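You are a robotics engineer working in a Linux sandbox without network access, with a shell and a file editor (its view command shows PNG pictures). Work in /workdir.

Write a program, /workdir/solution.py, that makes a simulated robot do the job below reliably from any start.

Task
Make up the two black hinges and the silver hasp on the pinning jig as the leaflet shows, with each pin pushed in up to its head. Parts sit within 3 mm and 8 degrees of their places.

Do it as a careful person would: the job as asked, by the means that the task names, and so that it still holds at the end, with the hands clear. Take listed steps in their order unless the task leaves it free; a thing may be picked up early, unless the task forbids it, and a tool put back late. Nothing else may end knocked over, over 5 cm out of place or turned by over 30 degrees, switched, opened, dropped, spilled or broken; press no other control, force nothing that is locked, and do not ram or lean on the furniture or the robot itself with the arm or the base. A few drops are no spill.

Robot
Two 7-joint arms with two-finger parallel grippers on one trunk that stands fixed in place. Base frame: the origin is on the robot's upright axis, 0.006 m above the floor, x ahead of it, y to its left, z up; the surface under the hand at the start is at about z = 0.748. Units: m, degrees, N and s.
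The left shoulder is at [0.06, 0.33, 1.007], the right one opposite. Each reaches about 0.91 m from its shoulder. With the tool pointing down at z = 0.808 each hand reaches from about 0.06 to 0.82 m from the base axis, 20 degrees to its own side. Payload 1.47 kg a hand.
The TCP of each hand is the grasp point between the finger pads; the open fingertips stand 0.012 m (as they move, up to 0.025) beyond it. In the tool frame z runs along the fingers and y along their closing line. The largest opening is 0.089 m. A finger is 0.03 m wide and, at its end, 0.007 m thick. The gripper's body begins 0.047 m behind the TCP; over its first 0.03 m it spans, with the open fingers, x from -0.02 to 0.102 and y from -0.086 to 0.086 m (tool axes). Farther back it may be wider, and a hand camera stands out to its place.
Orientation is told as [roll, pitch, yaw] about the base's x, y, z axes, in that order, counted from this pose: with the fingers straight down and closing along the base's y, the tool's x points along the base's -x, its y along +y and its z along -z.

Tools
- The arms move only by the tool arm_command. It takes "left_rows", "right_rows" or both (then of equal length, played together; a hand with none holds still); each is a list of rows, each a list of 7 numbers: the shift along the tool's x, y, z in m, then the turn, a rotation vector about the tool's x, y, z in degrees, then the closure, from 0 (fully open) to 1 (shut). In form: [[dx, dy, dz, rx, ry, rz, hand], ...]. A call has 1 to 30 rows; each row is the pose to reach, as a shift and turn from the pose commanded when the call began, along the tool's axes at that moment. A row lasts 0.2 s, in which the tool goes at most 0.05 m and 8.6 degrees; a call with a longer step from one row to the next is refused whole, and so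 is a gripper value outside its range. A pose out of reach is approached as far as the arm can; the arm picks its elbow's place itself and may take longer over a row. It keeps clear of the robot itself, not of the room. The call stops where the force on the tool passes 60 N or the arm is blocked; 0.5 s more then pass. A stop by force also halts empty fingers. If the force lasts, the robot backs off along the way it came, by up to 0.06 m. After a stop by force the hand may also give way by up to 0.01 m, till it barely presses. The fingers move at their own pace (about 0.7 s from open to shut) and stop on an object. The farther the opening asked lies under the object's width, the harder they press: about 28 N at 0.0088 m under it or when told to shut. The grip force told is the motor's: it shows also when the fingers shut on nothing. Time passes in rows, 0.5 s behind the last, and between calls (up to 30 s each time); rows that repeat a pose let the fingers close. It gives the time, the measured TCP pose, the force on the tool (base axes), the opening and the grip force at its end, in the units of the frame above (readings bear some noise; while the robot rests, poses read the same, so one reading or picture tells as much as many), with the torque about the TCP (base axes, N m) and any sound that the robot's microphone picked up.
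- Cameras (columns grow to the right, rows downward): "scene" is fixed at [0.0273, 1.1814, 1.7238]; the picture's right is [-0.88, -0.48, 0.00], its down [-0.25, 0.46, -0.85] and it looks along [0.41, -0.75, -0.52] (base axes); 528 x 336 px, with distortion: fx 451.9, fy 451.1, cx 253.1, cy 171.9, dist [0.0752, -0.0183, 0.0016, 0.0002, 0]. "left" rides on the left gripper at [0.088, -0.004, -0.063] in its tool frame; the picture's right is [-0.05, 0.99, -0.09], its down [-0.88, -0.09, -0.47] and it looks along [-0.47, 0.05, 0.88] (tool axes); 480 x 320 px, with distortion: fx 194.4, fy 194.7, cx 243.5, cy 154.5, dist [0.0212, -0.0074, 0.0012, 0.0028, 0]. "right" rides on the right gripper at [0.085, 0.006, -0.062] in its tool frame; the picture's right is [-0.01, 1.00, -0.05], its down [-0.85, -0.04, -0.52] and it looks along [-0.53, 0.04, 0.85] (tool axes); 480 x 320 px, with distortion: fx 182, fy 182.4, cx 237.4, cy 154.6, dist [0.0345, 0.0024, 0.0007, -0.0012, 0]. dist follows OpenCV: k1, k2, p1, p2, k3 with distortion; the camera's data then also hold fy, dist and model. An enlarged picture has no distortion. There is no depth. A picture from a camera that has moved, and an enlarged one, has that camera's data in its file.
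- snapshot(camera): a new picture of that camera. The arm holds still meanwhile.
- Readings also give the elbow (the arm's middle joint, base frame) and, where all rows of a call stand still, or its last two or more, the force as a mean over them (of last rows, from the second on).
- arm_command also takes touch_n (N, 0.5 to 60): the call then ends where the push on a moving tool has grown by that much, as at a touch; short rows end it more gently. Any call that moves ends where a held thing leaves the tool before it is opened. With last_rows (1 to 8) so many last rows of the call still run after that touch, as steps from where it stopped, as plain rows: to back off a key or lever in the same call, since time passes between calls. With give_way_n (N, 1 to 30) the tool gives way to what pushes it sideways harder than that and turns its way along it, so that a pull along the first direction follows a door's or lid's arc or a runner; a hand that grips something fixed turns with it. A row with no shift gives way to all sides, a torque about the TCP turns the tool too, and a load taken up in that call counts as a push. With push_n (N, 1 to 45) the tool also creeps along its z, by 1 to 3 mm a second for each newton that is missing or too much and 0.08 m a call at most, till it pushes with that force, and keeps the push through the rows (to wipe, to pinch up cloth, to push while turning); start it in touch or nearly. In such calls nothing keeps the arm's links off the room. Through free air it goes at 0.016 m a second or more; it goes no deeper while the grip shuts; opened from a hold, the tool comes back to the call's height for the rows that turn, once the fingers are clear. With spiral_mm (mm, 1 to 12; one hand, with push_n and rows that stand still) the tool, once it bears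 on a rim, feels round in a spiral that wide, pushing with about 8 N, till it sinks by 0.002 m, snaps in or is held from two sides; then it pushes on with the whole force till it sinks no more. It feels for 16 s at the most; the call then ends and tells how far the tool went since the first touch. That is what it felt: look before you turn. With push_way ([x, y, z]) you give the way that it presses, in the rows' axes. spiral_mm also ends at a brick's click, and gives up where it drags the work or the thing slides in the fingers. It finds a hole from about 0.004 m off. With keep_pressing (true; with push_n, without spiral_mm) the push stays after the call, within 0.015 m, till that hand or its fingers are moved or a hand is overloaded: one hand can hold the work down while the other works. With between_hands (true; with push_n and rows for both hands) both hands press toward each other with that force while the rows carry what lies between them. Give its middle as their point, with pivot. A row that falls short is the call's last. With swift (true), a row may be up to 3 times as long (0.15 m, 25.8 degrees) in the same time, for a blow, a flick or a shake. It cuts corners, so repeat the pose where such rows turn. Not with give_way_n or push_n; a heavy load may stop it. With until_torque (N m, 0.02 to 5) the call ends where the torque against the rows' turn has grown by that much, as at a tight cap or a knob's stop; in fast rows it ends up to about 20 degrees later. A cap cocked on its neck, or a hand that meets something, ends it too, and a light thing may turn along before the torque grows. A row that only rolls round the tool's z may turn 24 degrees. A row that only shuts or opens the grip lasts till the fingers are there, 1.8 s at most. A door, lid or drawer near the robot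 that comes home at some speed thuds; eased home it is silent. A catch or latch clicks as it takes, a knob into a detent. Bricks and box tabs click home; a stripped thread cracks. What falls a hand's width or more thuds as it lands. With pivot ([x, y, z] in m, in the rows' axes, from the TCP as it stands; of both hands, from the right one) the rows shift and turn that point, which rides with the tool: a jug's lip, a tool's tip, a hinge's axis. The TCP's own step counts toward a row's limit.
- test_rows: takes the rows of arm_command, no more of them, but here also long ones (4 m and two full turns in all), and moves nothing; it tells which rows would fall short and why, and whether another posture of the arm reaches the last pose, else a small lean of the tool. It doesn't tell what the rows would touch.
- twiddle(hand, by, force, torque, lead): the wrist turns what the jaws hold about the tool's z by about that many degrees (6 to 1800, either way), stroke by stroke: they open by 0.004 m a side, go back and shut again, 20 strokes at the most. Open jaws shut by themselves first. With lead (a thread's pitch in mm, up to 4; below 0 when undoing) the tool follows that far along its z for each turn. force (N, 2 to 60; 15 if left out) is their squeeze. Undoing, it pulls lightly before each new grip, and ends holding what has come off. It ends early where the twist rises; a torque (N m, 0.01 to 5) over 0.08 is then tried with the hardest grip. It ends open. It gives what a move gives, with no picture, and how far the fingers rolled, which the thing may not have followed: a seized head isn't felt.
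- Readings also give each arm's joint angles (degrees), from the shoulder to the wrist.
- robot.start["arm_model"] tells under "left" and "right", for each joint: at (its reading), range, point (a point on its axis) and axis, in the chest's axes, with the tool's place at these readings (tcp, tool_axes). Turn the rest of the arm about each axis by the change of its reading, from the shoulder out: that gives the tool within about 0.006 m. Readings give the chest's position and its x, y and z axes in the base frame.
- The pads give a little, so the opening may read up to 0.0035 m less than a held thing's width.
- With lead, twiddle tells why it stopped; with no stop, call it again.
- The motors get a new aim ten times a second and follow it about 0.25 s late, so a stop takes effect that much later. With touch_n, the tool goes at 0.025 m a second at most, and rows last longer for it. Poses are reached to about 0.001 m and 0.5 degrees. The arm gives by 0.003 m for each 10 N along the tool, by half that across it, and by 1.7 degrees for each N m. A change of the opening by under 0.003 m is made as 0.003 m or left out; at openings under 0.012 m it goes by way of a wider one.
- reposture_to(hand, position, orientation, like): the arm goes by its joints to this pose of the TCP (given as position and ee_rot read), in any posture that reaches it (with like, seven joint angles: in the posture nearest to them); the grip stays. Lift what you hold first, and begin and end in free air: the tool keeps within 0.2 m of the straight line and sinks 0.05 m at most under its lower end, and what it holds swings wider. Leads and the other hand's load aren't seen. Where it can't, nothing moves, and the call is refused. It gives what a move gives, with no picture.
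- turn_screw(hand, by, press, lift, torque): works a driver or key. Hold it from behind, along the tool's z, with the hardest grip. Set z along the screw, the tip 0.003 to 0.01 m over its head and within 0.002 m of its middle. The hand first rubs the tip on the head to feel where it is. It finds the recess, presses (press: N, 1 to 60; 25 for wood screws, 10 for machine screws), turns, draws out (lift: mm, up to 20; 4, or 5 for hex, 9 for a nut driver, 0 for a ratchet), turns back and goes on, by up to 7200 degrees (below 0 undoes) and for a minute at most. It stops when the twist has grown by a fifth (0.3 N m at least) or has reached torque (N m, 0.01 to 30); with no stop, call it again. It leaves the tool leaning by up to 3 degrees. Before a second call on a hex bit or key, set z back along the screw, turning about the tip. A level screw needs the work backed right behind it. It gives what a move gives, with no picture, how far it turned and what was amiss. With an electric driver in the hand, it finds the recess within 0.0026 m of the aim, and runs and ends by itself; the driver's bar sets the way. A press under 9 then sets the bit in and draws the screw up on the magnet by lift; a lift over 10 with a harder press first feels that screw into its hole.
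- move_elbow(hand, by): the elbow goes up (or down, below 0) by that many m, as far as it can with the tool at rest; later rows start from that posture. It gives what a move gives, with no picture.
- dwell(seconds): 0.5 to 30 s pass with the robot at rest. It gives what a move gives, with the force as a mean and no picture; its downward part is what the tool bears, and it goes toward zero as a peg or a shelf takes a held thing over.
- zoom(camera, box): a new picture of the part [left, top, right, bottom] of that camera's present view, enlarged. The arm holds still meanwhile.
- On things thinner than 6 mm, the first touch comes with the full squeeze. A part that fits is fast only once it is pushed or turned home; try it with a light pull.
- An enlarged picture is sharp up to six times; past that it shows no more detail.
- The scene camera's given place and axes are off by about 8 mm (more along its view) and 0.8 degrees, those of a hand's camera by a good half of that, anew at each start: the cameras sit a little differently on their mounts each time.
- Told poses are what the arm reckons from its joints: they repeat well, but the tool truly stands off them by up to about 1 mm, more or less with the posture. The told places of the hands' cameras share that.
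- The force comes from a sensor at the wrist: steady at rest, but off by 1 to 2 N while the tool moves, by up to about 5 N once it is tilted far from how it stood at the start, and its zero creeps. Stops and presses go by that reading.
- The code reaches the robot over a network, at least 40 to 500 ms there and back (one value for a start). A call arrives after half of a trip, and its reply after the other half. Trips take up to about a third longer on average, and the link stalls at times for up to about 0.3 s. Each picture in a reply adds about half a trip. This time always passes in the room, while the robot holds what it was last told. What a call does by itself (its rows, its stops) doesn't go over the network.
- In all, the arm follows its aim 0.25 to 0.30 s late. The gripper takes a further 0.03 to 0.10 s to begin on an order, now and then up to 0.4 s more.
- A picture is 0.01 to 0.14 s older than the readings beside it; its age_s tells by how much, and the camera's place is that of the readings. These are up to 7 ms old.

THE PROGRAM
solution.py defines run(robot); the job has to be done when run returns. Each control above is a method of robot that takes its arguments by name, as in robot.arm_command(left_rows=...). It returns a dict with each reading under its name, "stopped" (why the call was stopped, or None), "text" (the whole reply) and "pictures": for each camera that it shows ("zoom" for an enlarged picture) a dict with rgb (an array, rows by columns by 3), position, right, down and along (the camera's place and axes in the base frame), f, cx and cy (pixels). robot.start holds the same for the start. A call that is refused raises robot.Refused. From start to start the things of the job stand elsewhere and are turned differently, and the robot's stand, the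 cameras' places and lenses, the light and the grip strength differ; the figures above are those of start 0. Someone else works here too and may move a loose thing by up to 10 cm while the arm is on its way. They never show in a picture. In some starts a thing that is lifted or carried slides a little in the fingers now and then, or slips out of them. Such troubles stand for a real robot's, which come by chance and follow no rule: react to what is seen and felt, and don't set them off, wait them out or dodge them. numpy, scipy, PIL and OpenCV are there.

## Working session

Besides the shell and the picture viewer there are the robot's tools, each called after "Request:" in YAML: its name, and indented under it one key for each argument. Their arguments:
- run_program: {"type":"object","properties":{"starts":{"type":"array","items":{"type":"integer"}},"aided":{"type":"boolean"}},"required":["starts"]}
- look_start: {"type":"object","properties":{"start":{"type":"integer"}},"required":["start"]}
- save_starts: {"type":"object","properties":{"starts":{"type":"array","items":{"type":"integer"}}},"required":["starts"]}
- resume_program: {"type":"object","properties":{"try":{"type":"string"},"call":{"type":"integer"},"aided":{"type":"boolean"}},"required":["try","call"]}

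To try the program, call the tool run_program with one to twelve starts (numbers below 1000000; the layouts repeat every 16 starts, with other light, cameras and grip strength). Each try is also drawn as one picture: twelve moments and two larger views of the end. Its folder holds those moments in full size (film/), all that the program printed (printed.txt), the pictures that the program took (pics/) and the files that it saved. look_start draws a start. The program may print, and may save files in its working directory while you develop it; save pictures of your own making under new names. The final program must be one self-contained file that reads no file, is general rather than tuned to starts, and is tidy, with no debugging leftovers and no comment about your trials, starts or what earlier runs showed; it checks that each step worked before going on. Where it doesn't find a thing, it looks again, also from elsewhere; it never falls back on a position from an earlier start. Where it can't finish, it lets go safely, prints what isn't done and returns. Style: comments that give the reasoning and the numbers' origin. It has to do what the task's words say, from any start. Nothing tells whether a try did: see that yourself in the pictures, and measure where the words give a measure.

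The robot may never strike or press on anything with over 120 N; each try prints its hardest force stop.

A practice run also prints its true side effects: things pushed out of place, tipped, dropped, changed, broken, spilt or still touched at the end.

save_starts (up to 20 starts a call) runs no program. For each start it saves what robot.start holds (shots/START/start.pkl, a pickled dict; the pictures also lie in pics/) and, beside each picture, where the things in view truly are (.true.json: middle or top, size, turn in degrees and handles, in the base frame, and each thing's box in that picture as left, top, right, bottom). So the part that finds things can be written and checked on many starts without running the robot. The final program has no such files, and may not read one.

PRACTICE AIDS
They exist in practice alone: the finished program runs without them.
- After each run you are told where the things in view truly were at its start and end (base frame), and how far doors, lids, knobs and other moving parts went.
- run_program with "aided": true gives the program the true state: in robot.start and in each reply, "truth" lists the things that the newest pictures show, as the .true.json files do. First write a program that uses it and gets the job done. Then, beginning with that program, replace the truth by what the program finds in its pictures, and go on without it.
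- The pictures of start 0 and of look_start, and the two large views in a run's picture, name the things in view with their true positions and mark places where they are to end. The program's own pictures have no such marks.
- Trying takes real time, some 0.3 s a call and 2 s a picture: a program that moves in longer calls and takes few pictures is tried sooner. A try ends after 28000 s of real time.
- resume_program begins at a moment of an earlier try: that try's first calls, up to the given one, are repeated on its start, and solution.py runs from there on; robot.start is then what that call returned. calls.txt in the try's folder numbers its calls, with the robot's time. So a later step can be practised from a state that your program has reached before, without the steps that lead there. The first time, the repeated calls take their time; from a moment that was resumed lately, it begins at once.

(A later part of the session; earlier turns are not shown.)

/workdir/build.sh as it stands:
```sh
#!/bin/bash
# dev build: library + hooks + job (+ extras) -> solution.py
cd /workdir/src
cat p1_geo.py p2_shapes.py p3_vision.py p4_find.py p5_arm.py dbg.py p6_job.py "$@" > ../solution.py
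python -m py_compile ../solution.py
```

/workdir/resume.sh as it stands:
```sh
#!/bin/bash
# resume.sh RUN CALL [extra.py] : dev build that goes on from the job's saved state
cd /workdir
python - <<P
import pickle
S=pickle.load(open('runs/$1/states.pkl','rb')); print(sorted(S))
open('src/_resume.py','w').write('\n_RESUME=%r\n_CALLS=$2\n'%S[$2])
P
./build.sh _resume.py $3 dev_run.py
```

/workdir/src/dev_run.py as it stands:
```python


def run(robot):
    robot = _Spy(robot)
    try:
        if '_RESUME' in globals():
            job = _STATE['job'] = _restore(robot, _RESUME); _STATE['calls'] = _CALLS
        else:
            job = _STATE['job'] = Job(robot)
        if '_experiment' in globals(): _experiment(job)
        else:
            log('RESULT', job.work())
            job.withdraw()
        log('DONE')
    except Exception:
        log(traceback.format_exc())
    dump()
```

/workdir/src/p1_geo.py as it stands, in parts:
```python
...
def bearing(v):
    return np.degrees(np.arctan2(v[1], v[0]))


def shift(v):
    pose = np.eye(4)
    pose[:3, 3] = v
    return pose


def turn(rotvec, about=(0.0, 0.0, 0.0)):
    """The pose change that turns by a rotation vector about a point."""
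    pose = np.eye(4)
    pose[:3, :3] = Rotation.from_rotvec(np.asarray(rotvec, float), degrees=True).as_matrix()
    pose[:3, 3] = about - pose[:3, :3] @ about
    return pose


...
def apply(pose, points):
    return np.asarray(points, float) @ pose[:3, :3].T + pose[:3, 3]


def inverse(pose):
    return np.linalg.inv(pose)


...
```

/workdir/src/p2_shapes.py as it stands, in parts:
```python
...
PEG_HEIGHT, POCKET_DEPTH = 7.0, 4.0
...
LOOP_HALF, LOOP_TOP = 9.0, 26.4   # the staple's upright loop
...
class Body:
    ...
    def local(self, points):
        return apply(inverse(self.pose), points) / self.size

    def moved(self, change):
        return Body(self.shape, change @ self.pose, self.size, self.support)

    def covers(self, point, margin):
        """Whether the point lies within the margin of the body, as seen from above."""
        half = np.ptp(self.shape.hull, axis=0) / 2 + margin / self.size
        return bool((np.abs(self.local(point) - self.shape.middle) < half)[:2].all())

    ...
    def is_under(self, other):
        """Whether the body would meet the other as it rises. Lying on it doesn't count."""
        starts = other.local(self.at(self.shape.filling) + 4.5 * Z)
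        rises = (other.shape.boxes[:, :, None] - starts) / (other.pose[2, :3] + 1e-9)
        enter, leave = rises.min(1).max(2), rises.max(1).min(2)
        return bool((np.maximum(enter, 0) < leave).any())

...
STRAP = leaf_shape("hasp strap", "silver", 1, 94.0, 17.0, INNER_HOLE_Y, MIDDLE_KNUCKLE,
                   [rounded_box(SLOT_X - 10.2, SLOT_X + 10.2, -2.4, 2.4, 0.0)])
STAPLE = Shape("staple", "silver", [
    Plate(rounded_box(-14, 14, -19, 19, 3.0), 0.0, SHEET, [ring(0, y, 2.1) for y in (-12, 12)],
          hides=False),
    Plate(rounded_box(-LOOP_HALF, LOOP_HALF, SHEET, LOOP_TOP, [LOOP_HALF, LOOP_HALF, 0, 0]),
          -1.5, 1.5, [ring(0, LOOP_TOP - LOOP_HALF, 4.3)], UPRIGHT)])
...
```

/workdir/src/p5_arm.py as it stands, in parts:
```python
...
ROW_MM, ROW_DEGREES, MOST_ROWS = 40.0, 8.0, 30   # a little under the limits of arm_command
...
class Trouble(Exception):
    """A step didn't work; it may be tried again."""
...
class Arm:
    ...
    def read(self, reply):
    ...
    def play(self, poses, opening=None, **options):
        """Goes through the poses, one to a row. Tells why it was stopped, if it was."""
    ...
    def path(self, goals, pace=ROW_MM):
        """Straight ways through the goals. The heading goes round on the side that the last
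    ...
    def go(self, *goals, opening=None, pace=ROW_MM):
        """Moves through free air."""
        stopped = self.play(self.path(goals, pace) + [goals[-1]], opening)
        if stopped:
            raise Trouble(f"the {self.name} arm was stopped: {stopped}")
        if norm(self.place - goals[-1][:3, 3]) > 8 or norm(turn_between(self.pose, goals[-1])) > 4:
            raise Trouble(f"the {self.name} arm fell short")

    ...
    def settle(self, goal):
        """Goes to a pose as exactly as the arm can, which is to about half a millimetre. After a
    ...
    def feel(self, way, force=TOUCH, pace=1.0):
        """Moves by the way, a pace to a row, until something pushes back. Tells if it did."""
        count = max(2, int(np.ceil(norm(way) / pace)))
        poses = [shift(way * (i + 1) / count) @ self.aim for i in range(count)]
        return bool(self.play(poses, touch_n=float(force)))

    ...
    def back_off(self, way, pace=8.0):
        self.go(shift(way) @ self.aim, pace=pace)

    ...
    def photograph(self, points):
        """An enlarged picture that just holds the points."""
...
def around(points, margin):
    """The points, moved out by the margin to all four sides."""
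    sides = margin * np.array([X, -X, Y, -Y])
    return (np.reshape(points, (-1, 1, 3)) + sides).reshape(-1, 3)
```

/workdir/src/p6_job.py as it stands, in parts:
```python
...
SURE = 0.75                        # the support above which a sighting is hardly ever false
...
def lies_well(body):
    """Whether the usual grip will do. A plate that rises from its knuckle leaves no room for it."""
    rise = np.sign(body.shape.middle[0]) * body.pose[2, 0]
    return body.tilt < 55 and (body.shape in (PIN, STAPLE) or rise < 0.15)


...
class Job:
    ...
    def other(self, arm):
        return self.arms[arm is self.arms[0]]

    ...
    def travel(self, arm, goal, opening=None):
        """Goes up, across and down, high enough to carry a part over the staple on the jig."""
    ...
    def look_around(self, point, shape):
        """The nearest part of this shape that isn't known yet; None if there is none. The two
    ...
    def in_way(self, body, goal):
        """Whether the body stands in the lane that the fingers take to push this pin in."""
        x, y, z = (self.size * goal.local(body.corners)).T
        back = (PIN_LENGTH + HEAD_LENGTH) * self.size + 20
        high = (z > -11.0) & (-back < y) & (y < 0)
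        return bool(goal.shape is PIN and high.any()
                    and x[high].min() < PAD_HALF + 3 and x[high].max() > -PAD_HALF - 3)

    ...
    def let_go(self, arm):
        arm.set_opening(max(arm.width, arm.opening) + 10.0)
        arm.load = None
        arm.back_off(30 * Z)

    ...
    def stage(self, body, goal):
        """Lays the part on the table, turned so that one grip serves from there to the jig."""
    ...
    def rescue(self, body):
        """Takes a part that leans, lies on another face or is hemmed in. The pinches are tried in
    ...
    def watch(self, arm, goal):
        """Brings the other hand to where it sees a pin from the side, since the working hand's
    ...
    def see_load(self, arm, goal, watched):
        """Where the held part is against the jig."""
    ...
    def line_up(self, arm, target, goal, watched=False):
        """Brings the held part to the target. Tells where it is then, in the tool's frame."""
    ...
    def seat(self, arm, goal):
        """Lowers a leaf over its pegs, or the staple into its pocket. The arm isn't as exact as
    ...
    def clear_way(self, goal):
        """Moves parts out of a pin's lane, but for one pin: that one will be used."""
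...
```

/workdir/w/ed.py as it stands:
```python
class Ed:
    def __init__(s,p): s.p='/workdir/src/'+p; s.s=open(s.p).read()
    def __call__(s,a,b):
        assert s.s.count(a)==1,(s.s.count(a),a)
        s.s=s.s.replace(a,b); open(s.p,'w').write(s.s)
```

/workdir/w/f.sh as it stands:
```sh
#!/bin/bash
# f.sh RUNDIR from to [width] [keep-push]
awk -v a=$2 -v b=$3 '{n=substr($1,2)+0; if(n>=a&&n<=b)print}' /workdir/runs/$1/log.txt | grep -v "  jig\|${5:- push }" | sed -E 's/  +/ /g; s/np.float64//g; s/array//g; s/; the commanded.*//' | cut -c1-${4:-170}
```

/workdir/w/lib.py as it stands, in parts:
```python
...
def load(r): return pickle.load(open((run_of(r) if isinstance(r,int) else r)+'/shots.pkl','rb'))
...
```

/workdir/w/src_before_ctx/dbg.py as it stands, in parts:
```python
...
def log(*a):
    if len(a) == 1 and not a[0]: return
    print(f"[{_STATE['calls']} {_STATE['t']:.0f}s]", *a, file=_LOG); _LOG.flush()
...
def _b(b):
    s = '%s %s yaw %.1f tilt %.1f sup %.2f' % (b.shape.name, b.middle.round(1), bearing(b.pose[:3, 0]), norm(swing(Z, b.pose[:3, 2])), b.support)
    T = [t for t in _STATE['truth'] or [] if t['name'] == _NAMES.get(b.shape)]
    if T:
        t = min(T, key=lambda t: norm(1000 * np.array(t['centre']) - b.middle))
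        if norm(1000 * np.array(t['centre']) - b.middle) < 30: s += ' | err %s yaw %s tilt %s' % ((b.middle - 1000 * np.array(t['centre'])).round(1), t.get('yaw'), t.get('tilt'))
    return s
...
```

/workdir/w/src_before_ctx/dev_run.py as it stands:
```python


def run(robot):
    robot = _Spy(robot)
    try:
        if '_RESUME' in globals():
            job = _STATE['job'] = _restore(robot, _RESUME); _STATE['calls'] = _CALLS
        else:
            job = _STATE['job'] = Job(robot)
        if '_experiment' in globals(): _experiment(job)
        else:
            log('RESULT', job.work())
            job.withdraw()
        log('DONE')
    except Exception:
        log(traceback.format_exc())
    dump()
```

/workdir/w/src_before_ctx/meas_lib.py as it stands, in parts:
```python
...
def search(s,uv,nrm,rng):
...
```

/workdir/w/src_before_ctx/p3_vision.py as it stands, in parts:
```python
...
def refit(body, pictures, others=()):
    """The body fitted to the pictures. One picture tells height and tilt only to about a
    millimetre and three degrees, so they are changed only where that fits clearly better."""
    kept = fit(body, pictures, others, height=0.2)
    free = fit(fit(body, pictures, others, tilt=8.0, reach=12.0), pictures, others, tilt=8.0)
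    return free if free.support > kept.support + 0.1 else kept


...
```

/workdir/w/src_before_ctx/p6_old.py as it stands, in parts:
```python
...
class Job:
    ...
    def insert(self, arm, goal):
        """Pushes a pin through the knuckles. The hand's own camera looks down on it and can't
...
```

```bash
cd /workdir && python - <<'E'
import sys,re; sys.path.insert(0,'w')
from ed import Ed
e=Ed('p6_job.py')
old=re.search(r'    def seat\(self.*?(?=    def check\(self)',e.s,re.S)[0]
e(old,'''    def seat(self, arm, goal):
        """Lowers a leaf over its pegs, or the staple into its pocket. Camera and arm aren't always
        as exact as these fits are tight. A part that stops high up is lifted and tried a little
        aside, since rubbing there would roll the other leaf off its pegs. One that stops in the
        last 5 mm is moved round in a small circle under a light push."""
        rim = {STRAP: LOOP_TOP - POCKET_DEPTH, STAPLE: POCKET_DEPTH}.get(goal.shape, PEG_HEIGHT)
        above = goal.moved(shift((rim * self.size + 4) * Z))
        self.travel(arm, shift(8 * Z) @ above.pose @ inverse(arm.load.pose))
        self.lost.append(goal)   # from here on, any trouble leads to a look at the joint
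        held = self.line_up(arm, above, goal)
        over, rest = arm.aim, arm.force[2]
        bears = rest + (5.0 if goal.shape is STAPLE else 1.0)   # more would pry a leaf loose

        def height():
            return held.moved(arm.pose).pose[2, 3] - goal.pose[2, 3]

        def sinks_to(level):
            arm.feel(-(height() + 3.0) * Z, pace=1.2)
            log('   felt', height(), arm.force, bears)
            for _ in range(12):   # a passing jolt ends that move too; only a lasting force counts
                if height() > 1.2 and arm.force[2] < bears:
                    arm.play([shift(-0.6 * Z) @ arm.aim] * 3)
            log('   seat', goal.local(held.moved(arm.pose).pose[:3, 3]), arm.force)
            return height() < level or not arm.holds

        # One picture tells least along its line of sight, and that leans across the jig.
        for aside in (0 * Y, 1.3 * Y, -1.3 * Y, 2.5 * Y, -2.5 * Y, 1.5 * X, -1.5 * X):
            if aside.any():
                arm.go(over, shift(goal.pose[:3, :3] @ aside) @ over, pace=3.0)
            if sinks_to(5.0):
                break
        else:
            raise Trouble(f"the {goal.shape.name} doesn't go down into its place")
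        for radius in (0.8, 1.3, 1.8):
            if height() > 1.2 and arm.holds:
                arm.play([shift(apply(turn(angle * Z), radius * X)) @ arm.aim
                          for angle in range(0, 400, 30)] + [arm.aim])
                sinks_to(1.2)
        self.let_go(arm)
        arm.back_off(-35 * self.ahead, ROW_MM)

''')
E
grep -n "PEG_HEIGHT\b" src/p2_shapes.py | head -3; grep -h " felt " runs/040_start7[0-3]/log.txt | awk '{printf "%.1f ", $4}'
```

```text
11:PEG_HEIGHT, POCKET_DEPTH = 7.0, 4.0
272:    *[Turned([(0, 2.6), (2.6, 2.6), (5.0, 2.15), (PEG_HEIGHT, 1.15)], shift([x, y, 0]), True)
0.6 -0.3 4.4 -0.2 -0.6 0.2 -0.4 0.4 0.3 3.2 0.1 0.2 -0.5 -0.6 0.5 0.5 0.9 -0.8 0.0 -0.4 0.2 0.4 -0.1 -0.3 5.0 0.2 4.7 -0.1 
```

```bash
cd /workdir && python - <<'E'
import sys,re; sys.path.insert(0,'w')
from ed import Ed
e=Ed('p6_job.py')
old=re.search(r'    def seat\(self.*?(?=    def check\(self)',e.s,re.S)[0]
e(old,'''    def seat(self, arm, goal):
        """Lowers a leaf over its pegs, or the staple into its pocket. Camera and arm aren't always
        as exact as these fits are tight. A part that stops on the pegs or the pocket's rim is
        moved round in a small circle under a light push. One that stops higher up is lifted and
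        tried a little aside, since rubbing there could roll the other leaf off its pegs."""
        rim = {STRAP: LOOP_TOP - POCKET_DEPTH, STAPLE: POCKET_DEPTH}.get(goal.shape, PEG_HEIGHT)
        above = goal.moved(shift((rim * self.size + 4) * Z))
        self.travel(arm, shift(8 * Z) @ above.pose @ inverse(arm.load.pose))
        self.lost.append(goal)   # from here on, any trouble leads to a look at the joint
        held = self.line_up(arm, above, goal)
        over, pegs = arm.aim, (PEG_HEIGHT + 1.5) * self.size
        bears = arm.force[2] + (5.0 if goal.shape is STAPLE else 1.0)   # more pries a leaf loose

        def height():
            return held.moved(arm.pose).pose[2, 3] - goal.pose[2, 3]

        def lower():
            arm.feel(-(height() + 3.0) * Z, pace=1.2)
            log('   felt', height(), arm.force, bears)
            for _ in range(12):   # a passing jolt ends that move too; only a lasting force counts
                if height() > 1.2 and arm.force[2] < bears:
                    arm.play([shift(-0.6 * Z) @ arm.aim] * 3)
            log('   seat', goal.local(held.moved(arm.pose).pose[:3, 3]), arm.force)

        lower()
        # A picture tells least along its line of sight, and that leans across the jig.
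        for aside in (1.3 * Y, -1.3 * Y, 2.5 * Y, -2.5 * Y, 1.5 * X, -1.5 * X):
            if height() > pegs and arm.holds:
                arm.go(over, shift(goal.pose[:3, :3] @ aside) @ over, pace=3.0)
                lower()
        for radius in (0.8, 1.3, 1.8, 2.4):
            if 1.2 < height() <= pegs and arm.holds:
                arm.play([shift(apply(turn(angle * Z), radius * X)) @ arm.aim
                          for angle in range(0, 400, 30)] + [arm.aim])
                lower()
        if height() > 5.0:
            raise Trouble(f"the {goal.shape.name} doesn't go down into its place")
        self.let_go(arm)
        arm.back_off(-35 * self.ahead, ROW_MM)

''')
e('''        """Whether the body stands in the lane that the fingers take to push this pin in."""
        x, y, z''','''        """Whether the body lies on the goal's place, or in the lane that the fingers take to push
        a pin in."""
        if self.jig.covers(body.middle, 0.0) and goal.moved(shift(-5 * Z)).is_under(body):
            return True
        x, y, z''')
old=re.search(r'    def clear_way\(self.*?(?=    def free_hands\(self)',e.s,re.S)[0]
e(old,'''    def clear_way(self, goal):
        """Moves parts out of the goal's way, but for one of its own kind: that will be used."""
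        for body in list(self.lost):
            if (body.shape is not goal.shape and goal.covers(body.middle, 45.0)
                    and self.look_around(body.middle, body.shape)):
                self.lost.remove(body)
        bodies = [body for body in self.loose if body.support > SURE and self.in_way(body, goal)]
        alike = [body for body in bodies if body.shape is goal.shape]
        for body in bodies:
            later = [other for other in self.to_do if other.shape is body.shape]
            if later and body not in alike[:1]:
                log('  CLEAR', _b(body))
                try:
                    self.stage(body, later[-1]) if lies_well(body) else self.rescue(body)
                except Missed:
                    self.rescue(body)

''')
e('''        watched = self.watch(arm, goal)
        for _ in range(3):''','''        self.lost.append(ready.moved(shift(-20 * Z)))   # where it would fall
        watched = self.watch(arm, goal)
        for _ in range(3):''')
e('''                self.lost.append(ready.moved(shift(-20 * Z)))   # where it would fall
                self.let_go(arm)''','''                self.let_go(arm)''')
e("one that lies in a pin's way, or else","one that lies in the way, or else")
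E
cat src/x3.py; ./resume.sh 040_start74 182 x3.py
```

```text
def _experiment(job):
    n = len(job.done); job.troubles = 0
    while len(job.done) <= n and job.troubles < 6:
        try: job.step()
        except (Trouble, job.robot.Refused) as t: log('TROUBLE', t); job.troubles += 1
    log('RESULT', len(job.done) - n); job.withdraw()
[49, 80, 121, 166, 182, 227, 278, 304, 348, 383, 413]
```

Request:
resume_program:
  try: "040_start74"
  call: 182

```text
start 74: the program ran to its end; ended at 556 s after 191 calls; force stops 0; side effects: none; picture: runs/041_start74/film.png
truly, at the start (base frame, m): outer hinge leaf middle [0.616, -0.228, 0.872], turned -81.0 degrees; inner hinge leaf middle [0.626, 0.46, 0.874], turned -126.0 degrees; long hinge pin middle [0.595, 0.124, 0.869], turned -76.0 degrees; outer hinge leaf middle [0.631, -0.321, 0.872], turned -81.0 degrees; inner hinge leaf middle [0.574, 0.388, 0.874], turned -126.0 degrees; long hinge pin middle [0.604, 0.087, 0.869], turned -76.0 degrees; outer hasp leaf middle [0.6, -0.134, 0.872], turned -81.0 degrees; slotted hasp strap middle [0.506, 0.293, 0.874], turned -126.0 degrees; long hinge pin middle [0.613, 0.049, 0.869], turned -76.0 degrees; trunk staple middle [0.47, 0.052, 0.857], turned 75.0 degrees; outer leaf board middle [0.615, -0.226, 0.855], turned -81.0 degrees; pin board middle [0.612, 0.059, 0.857], turned -76.0 degrees; inner leaf board middle [0.56, 0.368, 0.856], turned -126.0 degrees
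truly, at the end (base frame, m): outer hinge leaf middle [0.713, 0.227, 0.882], turned -83.0 degrees; inner hinge leaf middle [0.626, 0.46, 0.874], turned -126.0 degrees; long hinge pin middle [0.595, 0.124, 0.869], turned -76.0 degrees; outer hinge leaf middle [0.631, -0.321, 0.872], turned -81.0 degrees; inner hinge leaf middle [0.717, 0.19, 0.882], turned -83.0 degrees; long hinge pin middle [0.604, 0.087, 0.869], turned -76.0 degrees; outer hasp leaf middle [0.6, -0.134, 0.872], turned -81.0 degrees; slotted hasp strap middle [0.506, 0.293, 0.874], turned -126.0 degrees; long hinge pin middle [0.613, 0.049, 0.869], turned -76.0 degrees; trunk staple middle [0.751, -0.092, 0.885], turned 96.0 degrees; inner leaf board middle [0.56, 0.368, 0.856], turned -126.0 degrees; outer leaf board middle [0.615, -0.226, 0.855], turned -81.0 degrees; pin board middle [0.612, 0.059, 0.857], turned -76.0 degrees; large thumb nut middle [0.473, 0.728, 0.862], turned -105.0 degrees; guide plate middle [0.625, 0.772, 0.871], turned 75.0 degrees
```

```bash
cd /workdir && w/f.sh 041_start74 182 400 150 | grep -v "  part\| part \| at left\| at right\|felt\|found\|look\|carry\|TEXT"
```

```text
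[182 0s] STEP 2 inner hinge leaf None
[198 294s] grip miss [-0.22 0.02 0.58] [0.1 0. 1.4]
[199 295s] gripped 11.5 11.43797846404845 [-0.8 0. 2.9] 27.9
[204 302s] held inner hinge leaf [714. 189.8 897.9] yaw -82.8 tilt 1.9 sup 0.83 slid [-0.23 -2.12 -2.8 ] [1.65 0.53 0.28] 11.5
[208 305s] SLID? inner hinge leaf [717.3 190.4 893. ] yaw -83.4 tilt 0.2 sup 0.77 inner hinge leaf [717.5 190.6 893.5] yaw -83.2 tilt 0.6 sup 0.77
[208 305s] held inner hinge leaf [717.3 190.4 893. ] yaw -83.4 tilt 0.2 sup 0.77 slid [-0.03 0.02 0.01] [-0. -0. 0.02] 11.5
[212 311s] seat [-0.18 0.18 9.6 ] [0. 0.1 1.5]
[216 316s] seat [0. 0.47 9.29] [-0.4 0.3 1.3]
[220 321s] seat [ 0.24 -0.41 9.4 ] [0.1 0.3 1.5]
[223 324s] seat [-0.48 1.26 9.61] [-5.5 0.6 1.5]
[226 328s] seat [ 0.43 -0.86 9.26] [1.9 1.7 1.2]
[230 333s] seat [ 0.66 -0.11 9.6 ] [-1.7 2.6 0.9]
[234 338s] seat [-0.39 -0.02 9.4 ] [-0.1 0.2 1.5]
[234 338s] TROUBLE the inner hinge leaf doesn't go down into its place
[234 338s] STEP 2 inner hinge leaf None
[239 349s] put down [-0.92 0.96 0.71] [-0.6 0.5 0.7]
[246 360s] placed outer hinge leaf [713.4 226.2 880.2] yaw -83.8 tilt 4.9 sup 0.45 [ 0.36 -0.23 -0.47] [-3.84 3.05 -0.63]
[246 360s] placed inner hinge leaf [717.4 190.1 881.8] yaw -83.3 tilt 0.0 sup 0.37 [0. 0. 0.] [-0. -0. -0.]
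[246 360s] STEP 1 outer hinge leaf None
[247 360s] placed outer hinge leaf [712.9 225.2 885. ] yaw -84.3 tilt 7.8 sup 0.40 [ 1.61 -0.86 5.6 ] [-7.65 1.35 -1.17]
[256 386s] RESCUE left 50.0 [-21.84 -0. 1.73] (([-24.92, -2.06, 0. ]), (-85.37522162247733)) (([-26.79, -26.39, 0. ]), (-45.43356603885317)) 12.602696
[267 405s] grip miss [-0.07 -0.47 -0.35] [-0.4 0.4 -0.1]
[268 407s] gripped 50.4 50.16657224319252 [-0.4 0.4 -0.1] 27.8
[273 418s] put down [-1.02 0.43 7.06] [-0.2 -0.1 -0.9]
[281 426s] STAGE 20.871929441718628 right (([ 17.13, -18.21, 0. ]), (43.24794522501732)) [428. 180. 849.74] -75.00000000000003
[289 440s] grip miss [0.5 0.31 0.64] [-0.6 -0.3 2.7]
[290 441s] gripped 11.5 11.437978464277801 [-0.4 -0.4 3.2] 27.8
[296 453s] put down [-0.4 0.19 0.22] [ 0. -0.2 0.5]
[310 472s] grip miss [ 0.22 -0.08 0.25] [-0.2 0.2 1.1]
[311 473s] gripped 11.5 11.437978464571147 [-0.4 0.3 2.8] 28.4
[316 480s] held outer hinge leaf [713.1 225.7 898.3] yaw -82.3 tilt 4.8 sup 0.92 slid [ 0.16 -0.2 -2.31] [-4.11 -2.21 0.65] 11.5
[319 482s] held outer hinge leaf [712.9 226.5 893.4] yaw -83.1 tilt 0.2 sup 0.95 slid [0. 0. 0.] [-0. -0. -0.01] 11.5
[321 486s] seat [ 0.17 0.21 -0.17] [-0.1 -0.1 -0.3]
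[325 490s] placed outer hinge leaf [713.3 226.4 881.8] yaw -83.2 tilt 0.0 sup 0.94 [-0.08 0.27 -0.05] [-0. -0. 0.04]
[325 490s] STEP 2 inner hinge leaf None
[330 498s] placed outer hinge leaf [713.1 226.2 881.8] yaw -83.2 tilt 0.0 sup 0.87 [ 0.02 0.06 -0.01] [0. 0. 0.08]
[330 498s] placed inner hinge leaf [717.1 190. 881.8] yaw -83.3 tilt 0.0 sup 0.38 [ 0.04 -0.24 -0.01] [ 0. 0. -0.02]
[348 523s] grip miss [-0.04 -0.2 0.68] [-0.1 0.3 1.9]
[349 524s] gripped 11.5 11.437978467099907 [-0.4 0.3 3. ] 27.9
[354 532s] SLID? inner hinge leaf [717.1 188.2 899.7] yaw -83.5 tilt 0.3 sup 0.77 inner hinge leaf [716.2 187.8 897.7] yaw -83.4 tilt 2.0 sup 0.83
[354 532s] held inner hinge leaf [717.1 188.2 899.7] yaw -83.5 tilt 0.3 sup 0.77 slid [ 0.36 0.23 -0.02] [ 0. 0. -0.1] 11.5
[359 537s] SLID? inner hinge leaf [716.8 189.7 893.2] yaw -83.1 tilt 0.1 sup 0.75 inner hinge leaf [716. 189.7 892. ] yaw -82.7 tilt 3.5 sup 0.81
[359 537s] held inner hinge leaf [716.8 189.7 893.2] yaw -83.1 tilt 0.1 sup 0.75 slid [ 0.01 0.01 -0.02] [-0. -0. -0.02] 11.5
[367 548s] seat [ 0.13 -0.51 1.1 ] [-0.3 0.2 -0.9]
[371 552s] placed outer hinge leaf [713.1 226.2 881.9] yaw -83.3 tilt 0.0 sup 0.92 [0.03 0.03 0.02] [ 0. -0. -0.01]
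[371 552s] placed inner hinge leaf [717.1 189.7 881.9] yaw -83.4 tilt 0.0 sup 0.90 [ 0.3 -0.29 0.05] [-0. 0. -0.13]
[371 552s] RESULT 1
[373 556s] DONE
```

```bash
cd /workdir && cat > src/x4.py <<'E'

def _experiment(job):
    for a in job.arms:
        a.read(job.robot.start); a.aim = a.pose
    arm, other = job.arms; arm.asked = 0.0
    goal = job.goals[2]
    arm.photograph(around(goal.corners, 16))
    for t in _STATE['truth']:
        if 'leaf' in t['name'] and t['centre'][0] > 0.7: log(t)
    log('goal', goal.middle, job.goals[1].middle, bearing(goal.pose[:3,0]))
    log(job.watch(arm, goal))
    other.photograph(around(goal.corners, 8))
    other.photograph(around(goal.pose[:3,3]+10*Z, 22))
    for t in _STATE['truth']:
        if 'leaf' in t['name'] and t['centre'][0] > 0.7: log(t)
E
./resume.sh 040_start74 182 x4.py
```

```text
[49, 80, 121, 166, 182, 227, 278, 304, 348, 383, 413]
```

Request:
resume_program:
  try: "040_start74"
  call: 217
  aided: true

```text
start 74: the program ran to its end; ended at 319 s after 4 calls; force stops 0; side effects: hj inner1 is still touched; picture: runs/042_start74/film.png
truly, at the start (base frame, m): outer hinge leaf middle [0.616, -0.228, 0.872], turned -81.0 degrees; inner hinge leaf middle [0.626, 0.46, 0.874], turned -126.0 degrees; long hinge pin middle [0.595, 0.124, 0.869], turned -76.0 degrees; outer hinge leaf middle [0.631, -0.321, 0.872], turned -81.0 degrees; inner hinge leaf middle [0.574, 0.388, 0.874], turned -126.0 degrees; long hinge pin middle [0.604, 0.087, 0.869], turned -76.0 degrees; outer hasp leaf middle [0.6, -0.134, 0.872], turned -81.0 degrees; slotted hasp strap middle [0.506, 0.293, 0.874], turned -126.0 degrees; long hinge pin middle [0.613, 0.049, 0.869], turned -76.0 degrees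; trunk staple middle [0.47, 0.052, 0.857], turned 75.0 degrees; outer leaf board middle [0.615, -0.226, 0.855], turned -81.0 degrees; pin board middle [0.612, 0.059, 0.857], turned -76.0 degrees; inner leaf board middle [0.56, 0.368, 0.856], turned -126.0 degrees
truly, at the end (base frame, m): outer hinge leaf middle [0.714, 0.227, 0.882], turned -82.0 degrees; inner hinge leaf middle [0.626, 0.46, 0.874], turned -126.0 degrees; long hinge pin middle [0.595, 0.124, 0.869], turned -76.0 degrees; inner hinge leaf middle [0.718, 0.19, 0.886], turned -84.0 degrees; long hinge pin middle [0.604, 0.087, 0.869], turned -76.0 degrees; outer hasp leaf middle [0.6, -0.134, 0.872], turned -81.0 degrees; slotted hasp strap middle [0.506, 0.293, 0.874], turned -126.0 degrees; long hinge pin middle [0.613, 0.049, 0.869], turned -76.0 degrees; trunk staple middle [0.751, -0.092, 0.885], turned 96.0 degrees; pin board middle [0.612, 0.059, 0.857], turned -76.0 degrees; inner leaf board middle [0.56, 0.368, 0.856], turned -126.0 degrees; outer leaf board middle [0.615, -0.226, 0.855], turned -81.0 degrees; leaflet middle [0.959, 0.003, 0.987], turned -84.0 degrees
```

```bash
cd /workdir && cut -c1-330 runs/042_start74/log.txt; python w/v.py /workdir/runs/042_start74 '1|2' 2 1.4 raw
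```

```text
[183 0s] {'name': 'outer hinge leaf', 'centre': [0.714, 0.227, 0.882], 'size': [0.048, 0.05, 0.011], 'yaw': -82.0, 'tilt': 0, 'foot_top_z': [0.876, 0.887]}
[183 0s] {'name': 'inner hinge leaf', 'centre': [0.719, 0.19, 0.887], 'size': [0.048, 0.05, 0.011], 'yaw': -84.0, 'tilt': 2, 'foot_top_z': [0.88, 0.894]}
[183 0s] {'name': 'leaflet', 'centre': [0.959, 0.003, 0.987], 'size': [0.453, 0.215, 0.287], 'yaw': -84.0, 'tilt': 0, 'foot_top_z': [0.844, 1.13]}
[183 0s] goal [717.36 190.08 881.84] [713.1  226.25 881.84] -83.27858311216002
[184 319s] True
[186 319s] {'name': 'outer hinge leaf', 'centre': [0.714, 0.227, 0.882], 'size': [0.048, 0.05, 0.011], 'yaw': -82.0, 'tilt': 0, 'foot_top_z': [0.876, 0.887]}
[186 319s] {'name': 'inner hinge leaf', 'centre': [0.718, 0.19, 0.886], 'size': [0.048, 0.05, 0.011], 'yaw': -84.0, 'tilt': 2, 'foot_top_z': [0.88, 0.893]}
[186 319s] {'name': 'leaflet', 'centre': [0.959, 0.003, 0.987], 'size': [0.453, 0.215, 0.287], 'yaw': -84.0, 'tilt': 0, 'foot_top_z': [0.844, 1.13]}
[186 319s] DONE
```

View /workdir/w/a.png

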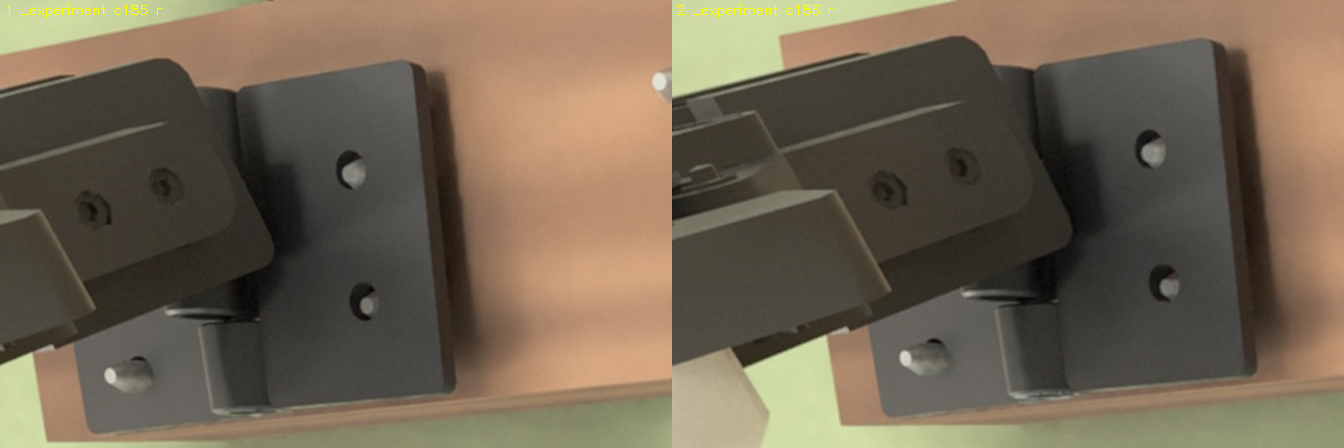

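```bash
cd /workdir/w && cat > t74c.py <<'E'
from lib import *
S=load('/workdir/runs/040_start74'); R=load('/workdir/runs/042_start74')
print(S[45]['tool'][:3,3],R[0]['tool'][:3,3],R[0]['opening'])
E
python t74c.py; grep -nE "^ *(21[1-9]|220)\b" ../runs/040_start74/calls.txt | cut -c1-260
```

```text
[718.6 209.1 920.7] [719.1 209.  913.2] 11.5
211:211 308.1 s zoom
212:212 309.7 s arm_command
213:213 310.7 s arm_command
214:214 311.7 s arm_command
215:215 312.7 s arm_command
216:216 314.2 s arm_command
217:217 315.4 s arm_command
218:218 318.9 s arm_command
219:219 320.2 s arm_command
220:220 321.4 s arm_command
```

```bash
cd /workdir && python - <<'E'
import sys,re; sys.path.insert(0,'w')
from ed import Ed
e=Ed('p6_job.py')
e('''        """Where the held part is against the jig."""
''','''        """Where the held part is against the jig. If it seems to have slid, the other hand looks
        too: to one camera, a shadow along an edge can look like a slide of 2 mm."""
''')
e('''            seen = refit(body, pictures)
        if seen.support < 0.8:
''','''            seen = refit(body, pictures)
            log('  single', _b(seen), body.local(seen.middle) - body.shape.middle)
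            unsure = seen.support < 0.8 or np.abs(seen.corners - body.corners)[:, 2].max() > 1.0
            if (unsure or _STATE.get('always')) and self.watch(arm, goal):
                return self.see_load(arm, goal, True)
        if seen.support < 0.8:
''')
e('''                arm.go(over, shift(goal.pose[:3, :3] @ aside) @ over, pace=3.0)
''','''                arm.back_off(4 * Z, pace=2.0)
                arm.settle(shift(goal.pose[:3, :3] @ aside + 3 * Z) @ over)
''')
e("Brings the other hand to where it sees a pin from the side","Brings the other hand to where it sees a part from the side")
E
echo "_STATE['always']=True" > src/x_always.py
./resume.sh 040_start74 182 "x_always.py"
```

```text
[49, 80, 121, 166, 182, 227, 278, 304, 348, 383, 413]
```

Request:
resume_program:
  try: "040_start74"
  call: 182
  aided: true

```text
start 74: the program ran to its end; ended at 937 s after 567 calls; force stops 0; side effects: none; picture: runs/043_start74/film.png
truly, at the start (base frame, m): outer hinge leaf middle [0.616, -0.228, 0.872], turned -81.0 degrees; inner hinge leaf middle [0.626, 0.46, 0.874], turned -126.0 degrees; long hinge pin middle [0.595, 0.124, 0.869], turned -76.0 degrees; outer hinge leaf middle [0.631, -0.321, 0.872], turned -81.0 degrees; inner hinge leaf middle [0.574, 0.388, 0.874], turned -126.0 degrees; long hinge pin middle [0.604, 0.087, 0.869], turned -76.0 degrees; outer hasp leaf middle [0.6, -0.134, 0.872], turned -81.0 degrees; slotted hasp strap middle [0.506, 0.293, 0.874], turned -126.0 degrees; long hinge pin middle [0.613, 0.049, 0.869], turned -76.0 degrees; trunk staple middle [0.47, 0.052, 0.857], turned 75.0 degrees; outer leaf board middle [0.615, -0.226, 0.855], turned -81.0 degrees; pin board middle [0.612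, 0.059, 0.857], turned -76.0 degrees; inner leaf board middle [0.56, 0.368, 0.856], turned -126.0 degrees
truly, at the end (base frame, m): outer hinge leaf middle [0.714, 0.227, 0.882], turned -82.0 degrees; inner hinge leaf middle [0.732, 0.075, 0.882], turned -85.0 degrees; long hinge pin middle [0.723, 0.093, 0.882], turned -82.0 degrees; outer hinge leaf middle [0.727, 0.112, 0.882], turned -82.0 degrees; inner hinge leaf middle [0.718, 0.191, 0.882], turned -85.0 degrees; long hinge pin middle [0.71, 0.208, 0.882], turned -82.0 degrees; outer hasp leaf middle [0.741, -0.003, 0.882], turned -82.0 degrees; slotted hasp strap middle [0.747, -0.066, 0.882], turned -84.0 degrees; long hinge pin middle [0.737, -0.022, 0.882], turned -82.0 degrees; trunk staple middle [0.75, -0.091, 0.885], turned 97.0 degrees; inner leaf board middle [0.56, 0.368, 0.856], turned -126.0 degrees; outer leaf board middle [0.615, -0.226, 0.855], turned -81.0 degrees; pin board middle [0.612, 0.059, 0.857], turned -76.0 degrees
```

```bash
cd /workdir && grep -E "single|held|seat|TROUBLE|RESULT|SLID\?|Error" runs/043_start74/log.txt | grep -v " pin " | sed -E 's/  +/ /g; s/\[[ 0-9.-]+\] yaw [-0-9.]+ tilt/t/; s/ [0-9]+s\]/]/; s/hinge leaf//g' | cut -c1-135
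```

```text
[204] single inner  t 0.3 sup 0.83 | err [-0.3 -0.4 0.2] yaw -84.0 tilt 0 [ 0.11 -0.12 0.04]
[207] SLID? inner  t 0.2 sup 0.78 | err [-0.6 -0.1 0.1] yaw -84.0 tilt 0 inner  [716.4 188.9 901.1] yaw -83.8 tilt 0.2 sup 0.78 | err [
[207] held inner  t 0.2 sup 0.78 | err [-0.6 -0.1 0.1] yaw -84.0 tilt 0 slid [0.03 0.15 0.12] [ 0.14 -0.49 -0.21] 11.5
[212] single inner  t 0.2 sup 0.81 | err [-0. -0.9 0. ] yaw -83.0 tilt 0 [-0.04 -0.21 0.03]
[214] held inner  t 0.1 sup 0.81 | err [ 0.1 -0.9 0.1] yaw -83.0 tilt 0 slid [-0.04 -0.07 0.07] [-0.18 0.06 0.1 ] 11.5
[216] seat [ 0.14 -0.04 -0. ] [-0.1 0.2 0. ]
[340] single outer  t 2.1 sup 0.91 | err [ 0.2 -0.5 -0.3] yaw -83.0 tilt 3 [ 0.24 -0.31 -1.26]
[343] held outer  t 2.5 sup 0.92 | err [0.1 0.4 0. ] yaw -83.0 tilt 3 slid [ 0.28 -0.43 -1.11] [ 1.42 -2.14 0.27] 11.5
[346] single outer  t 0.0 sup 0.88 | err [0.4 0.5 0.5] yaw -83.0 tilt 0 [-0.04 0.07 -0.03]
[348] held outer  t 0.1 sup 0.88 | err [0.3 0.4 0.4] yaw -83.0 tilt 0 slid [ 0.01 -0.05 -0.11] [-0.02 0.11 -0. ] 11.5
[351] seat [-0.26 0.29 -0.25] [0. 0. 0.7]
[400] single inner  t 0.6 sup 0.89 | err [ 0.1 -0.6 -0.1] yaw -84.0 tilt 1 [0.45 0.43 0.01]
[403] held inner  t 0.9 sup 0.86 | err [-0.6 -0. -0.3] yaw -84.0 tilt 1 slid [0.33 0.59 0.46] [ 0.78 -0.16 -0.25] 11.5
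[408] single inner  t 0.3 sup 0.79 | err [-0.2 -0.4 0.1] yaw -83.0 tilt 0 [-0.03 -0.03 -0.03]
[410] held inner  t 0.3 sup 0.84 | err [-0.1 -0.4 -0. ] yaw -83.0 tilt 0 slid [-0.02 -0.02 -0.05] [-0.14 -0.02 0. ] 11.5
[420] seat [0.36 0.22 1.1 ] [-0.4 0.4 -0.8]
[551] single outer hasp leaf t 0.4 sup 0.82 | err [0.5 0.3 0.1] yaw -84.0 tilt 2 [ 0.46 0.21 -0. ]
[554] held outer hasp leaf t 2.1 sup 0.93 | err [-0.7 0.2 0.3] yaw -84.0 tilt 2 slid [ 0.4 -0.02 -0.19] [ 1.73 0.01 -0.33] 11.5
[557] single outer hasp leaf t 0.1 sup 0.93 | err [-0.4 0.2 -0.1] yaw -83.0 tilt 0 [0.04 0.17 0.19]
[559] held outer hasp leaf t 0.2 sup 0.85 | err [-0.6 0.2 -0.1] yaw -83.0 tilt 0 slid [0.04 0.01 0.24] [ 0.06 -0.03 -0. ] 11.5
[567] seat [-0.17 0.3 0.59] [-0.3 0.1 -0.2]
[593] TEXT stopped in row 7 (left hand): the held thing left the tool; the commanded pose is now the measured one
[593] TROUBLE the left arm was stopped: stopped in row 7 (left hand): the held thing left the tool; the commanded pose is now the measu
[620] single hasp strap t 0.1 sup 0.96 | err [-0.6 0.4 0.1] yaw -83.0 tilt 0 [-0.33 0.34 -0.05]
[623] held hasp strap t 0.1 sup 0.94 | err [-0.5 0.3 0. ] yaw -83.0 tilt 0 slid [-0.25 0.31 -0.13] [ 0.08 0.13 -0.23] 11.5
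[628] single hasp strap t 0.3 sup 0.94 | err [0.2 1.1 1.1] yaw -83.0 tilt 0 [-0.03 0.01 0.08]
[630] held hasp strap t 0.2 sup 0.92 | err [ 0.1 1. -0.2] yaw -83.0 tilt 0 slid [ 0.05 -0.08 -0.31] [-0.09 -0.24 0.05] 11.5
[634] seat [ 0.14 0.12 -0.08] [ 0.4 0.1 -0.2]
[747] RESULT None
```

```bash
cd /workdir; cat > src/x5.py <<'E'

_lu = Job.line_up
def _line_up(self, arm, target, goal, watched=False):
    held = _lu(self, arm, target, goal, watched)
    arm.settle(shift(2.1 * self.ahead) @ arm.aim)
    return held
Job.line_up = _line_up
E
cat src/x3.py >> src/x5.py; ./resume.sh 040_start74 182 x5.py
```

```text
[49, 80, 121, 166, 182, 227, 278, 304, 348, 383, 413]
```

Request:
resume_program:
  try: "040_start74"
  call: 182

```text
start 74: the program ran to its end; ended at 344 s after 55 calls; force stops 0; side effects: none; picture: runs/044_start74/film.png
truly, at the start (base frame, m): outer hinge leaf middle [0.616, -0.228, 0.872], turned -81.0 degrees; inner hinge leaf middle [0.626, 0.46, 0.874], turned -126.0 degrees; long hinge pin middle [0.595, 0.124, 0.869], turned -76.0 degrees; outer hinge leaf middle [0.631, -0.321, 0.872], turned -81.0 degrees; inner hinge leaf middle [0.574, 0.388, 0.874], turned -126.0 degrees; long hinge pin middle [0.604, 0.087, 0.869], turned -76.0 degrees; outer hasp leaf middle [0.6, -0.134, 0.872], turned -81.0 degrees; slotted hasp strap middle [0.506, 0.293, 0.874], turned -126.0 degrees; long hinge pin middle [0.613, 0.049, 0.869], turned -76.0 degrees; trunk staple middle [0.47, 0.052, 0.857], turned 75.0 degrees; outer leaf board middle [0.615, -0.226, 0.855], turned -81.0 degrees; pin board middle [0.612, 0.059, 0.857], turned -76.0 degrees; inner leaf board middle [0.56, 0.368, 0.856], turned -126.0 degrees
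truly, at the end (base frame, m): outer hinge leaf middle [0.714, 0.227, 0.882], turned -83.0 degrees; inner hinge leaf middle [0.626, 0.46, 0.874], turned -126.0 degrees; long hinge pin middle [0.595, 0.124, 0.869], turned -76.0 degrees; outer hinge leaf middle [0.631, -0.321, 0.872], turned -81.0 degrees; inner hinge leaf middle [0.718, 0.19, 0.882], turned -83.0 degrees; long hinge pin middle [0.604, 0.087, 0.869], turned -76.0 degrees; outer hasp leaf middle [0.6, -0.134, 0.872], turned -81.0 degrees; slotted hasp strap middle [0.506, 0.293, 0.874], turned -126.0 degrees; long hinge pin middle [0.613, 0.049, 0.869], turned -76.0 degrees; trunk staple middle [0.751, -0.092, 0.885], turned 96.0 degrees; inner leaf board middle [0.56, 0.368, 0.856], turned -126.0 degrees; outer leaf board middle [0.615, -0.226, 0.855], turned -81.0 degrees; pin board middle [0.612, 0.059, 0.857], turned -76.0 degrees
```

```bash
cd /workdir && grep -E "single|held|seat|TROUBLE|RESULT|SLID\?|Error|placed" runs/044_start74/log.txt | grep -v " pin " | sed -E 's/  +/ /g; s/\[[ 0-9.-]+\] yaw [-0-9.]+ tilt/t/; s/ [0-9]+s\]/]/; s/hinge leaf//g' | cut -c1-135; ./build.sh dev_run.py
```

```text
[203] single inner  t 0.4 sup 0.84 [-0.23 -0.27 0.06]
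[203] held inner  t 0.4 sup 0.84 slid [-0.23 -0.27 0.06] [ 0. -0. -0.08] 11.5
[205] single inner  t 0.4 sup 0.75 [0. 0.02 0.04]
[208] SLID? inner  t 0.7 sup 0.79 inner  [717.9 189.7 893.6] yaw -83.4 tilt 0.7 sup 0.78
[208] held inner  t 0.7 sup 0.79 slid [-0.05 0.13 0.01] [ 0.1 -0.33 0.02] 11.5
[216] seat [ 0.19 2.17 11.13] [-0.3 0.1 1.5]
[222] seat [ 1.68 4.41 10.62] [-0.2 -0.6 0.3]
[227] seat [0.32 0.36 4.75] [-1.3 0.2 0.4]
[229] seat [0.18 0.43 0.06] [-0.4 0.1 -0.1]
[233] placed outer  t 0.0 sup 0.88 [0.01 0.2 0.12] [ 0. -0. 0.23]
[233] placed inner  t 0.0 sup 0.88 [0.89 0.17 0.14] [-0. 0. -0.17]
[233] RESULT 1
```

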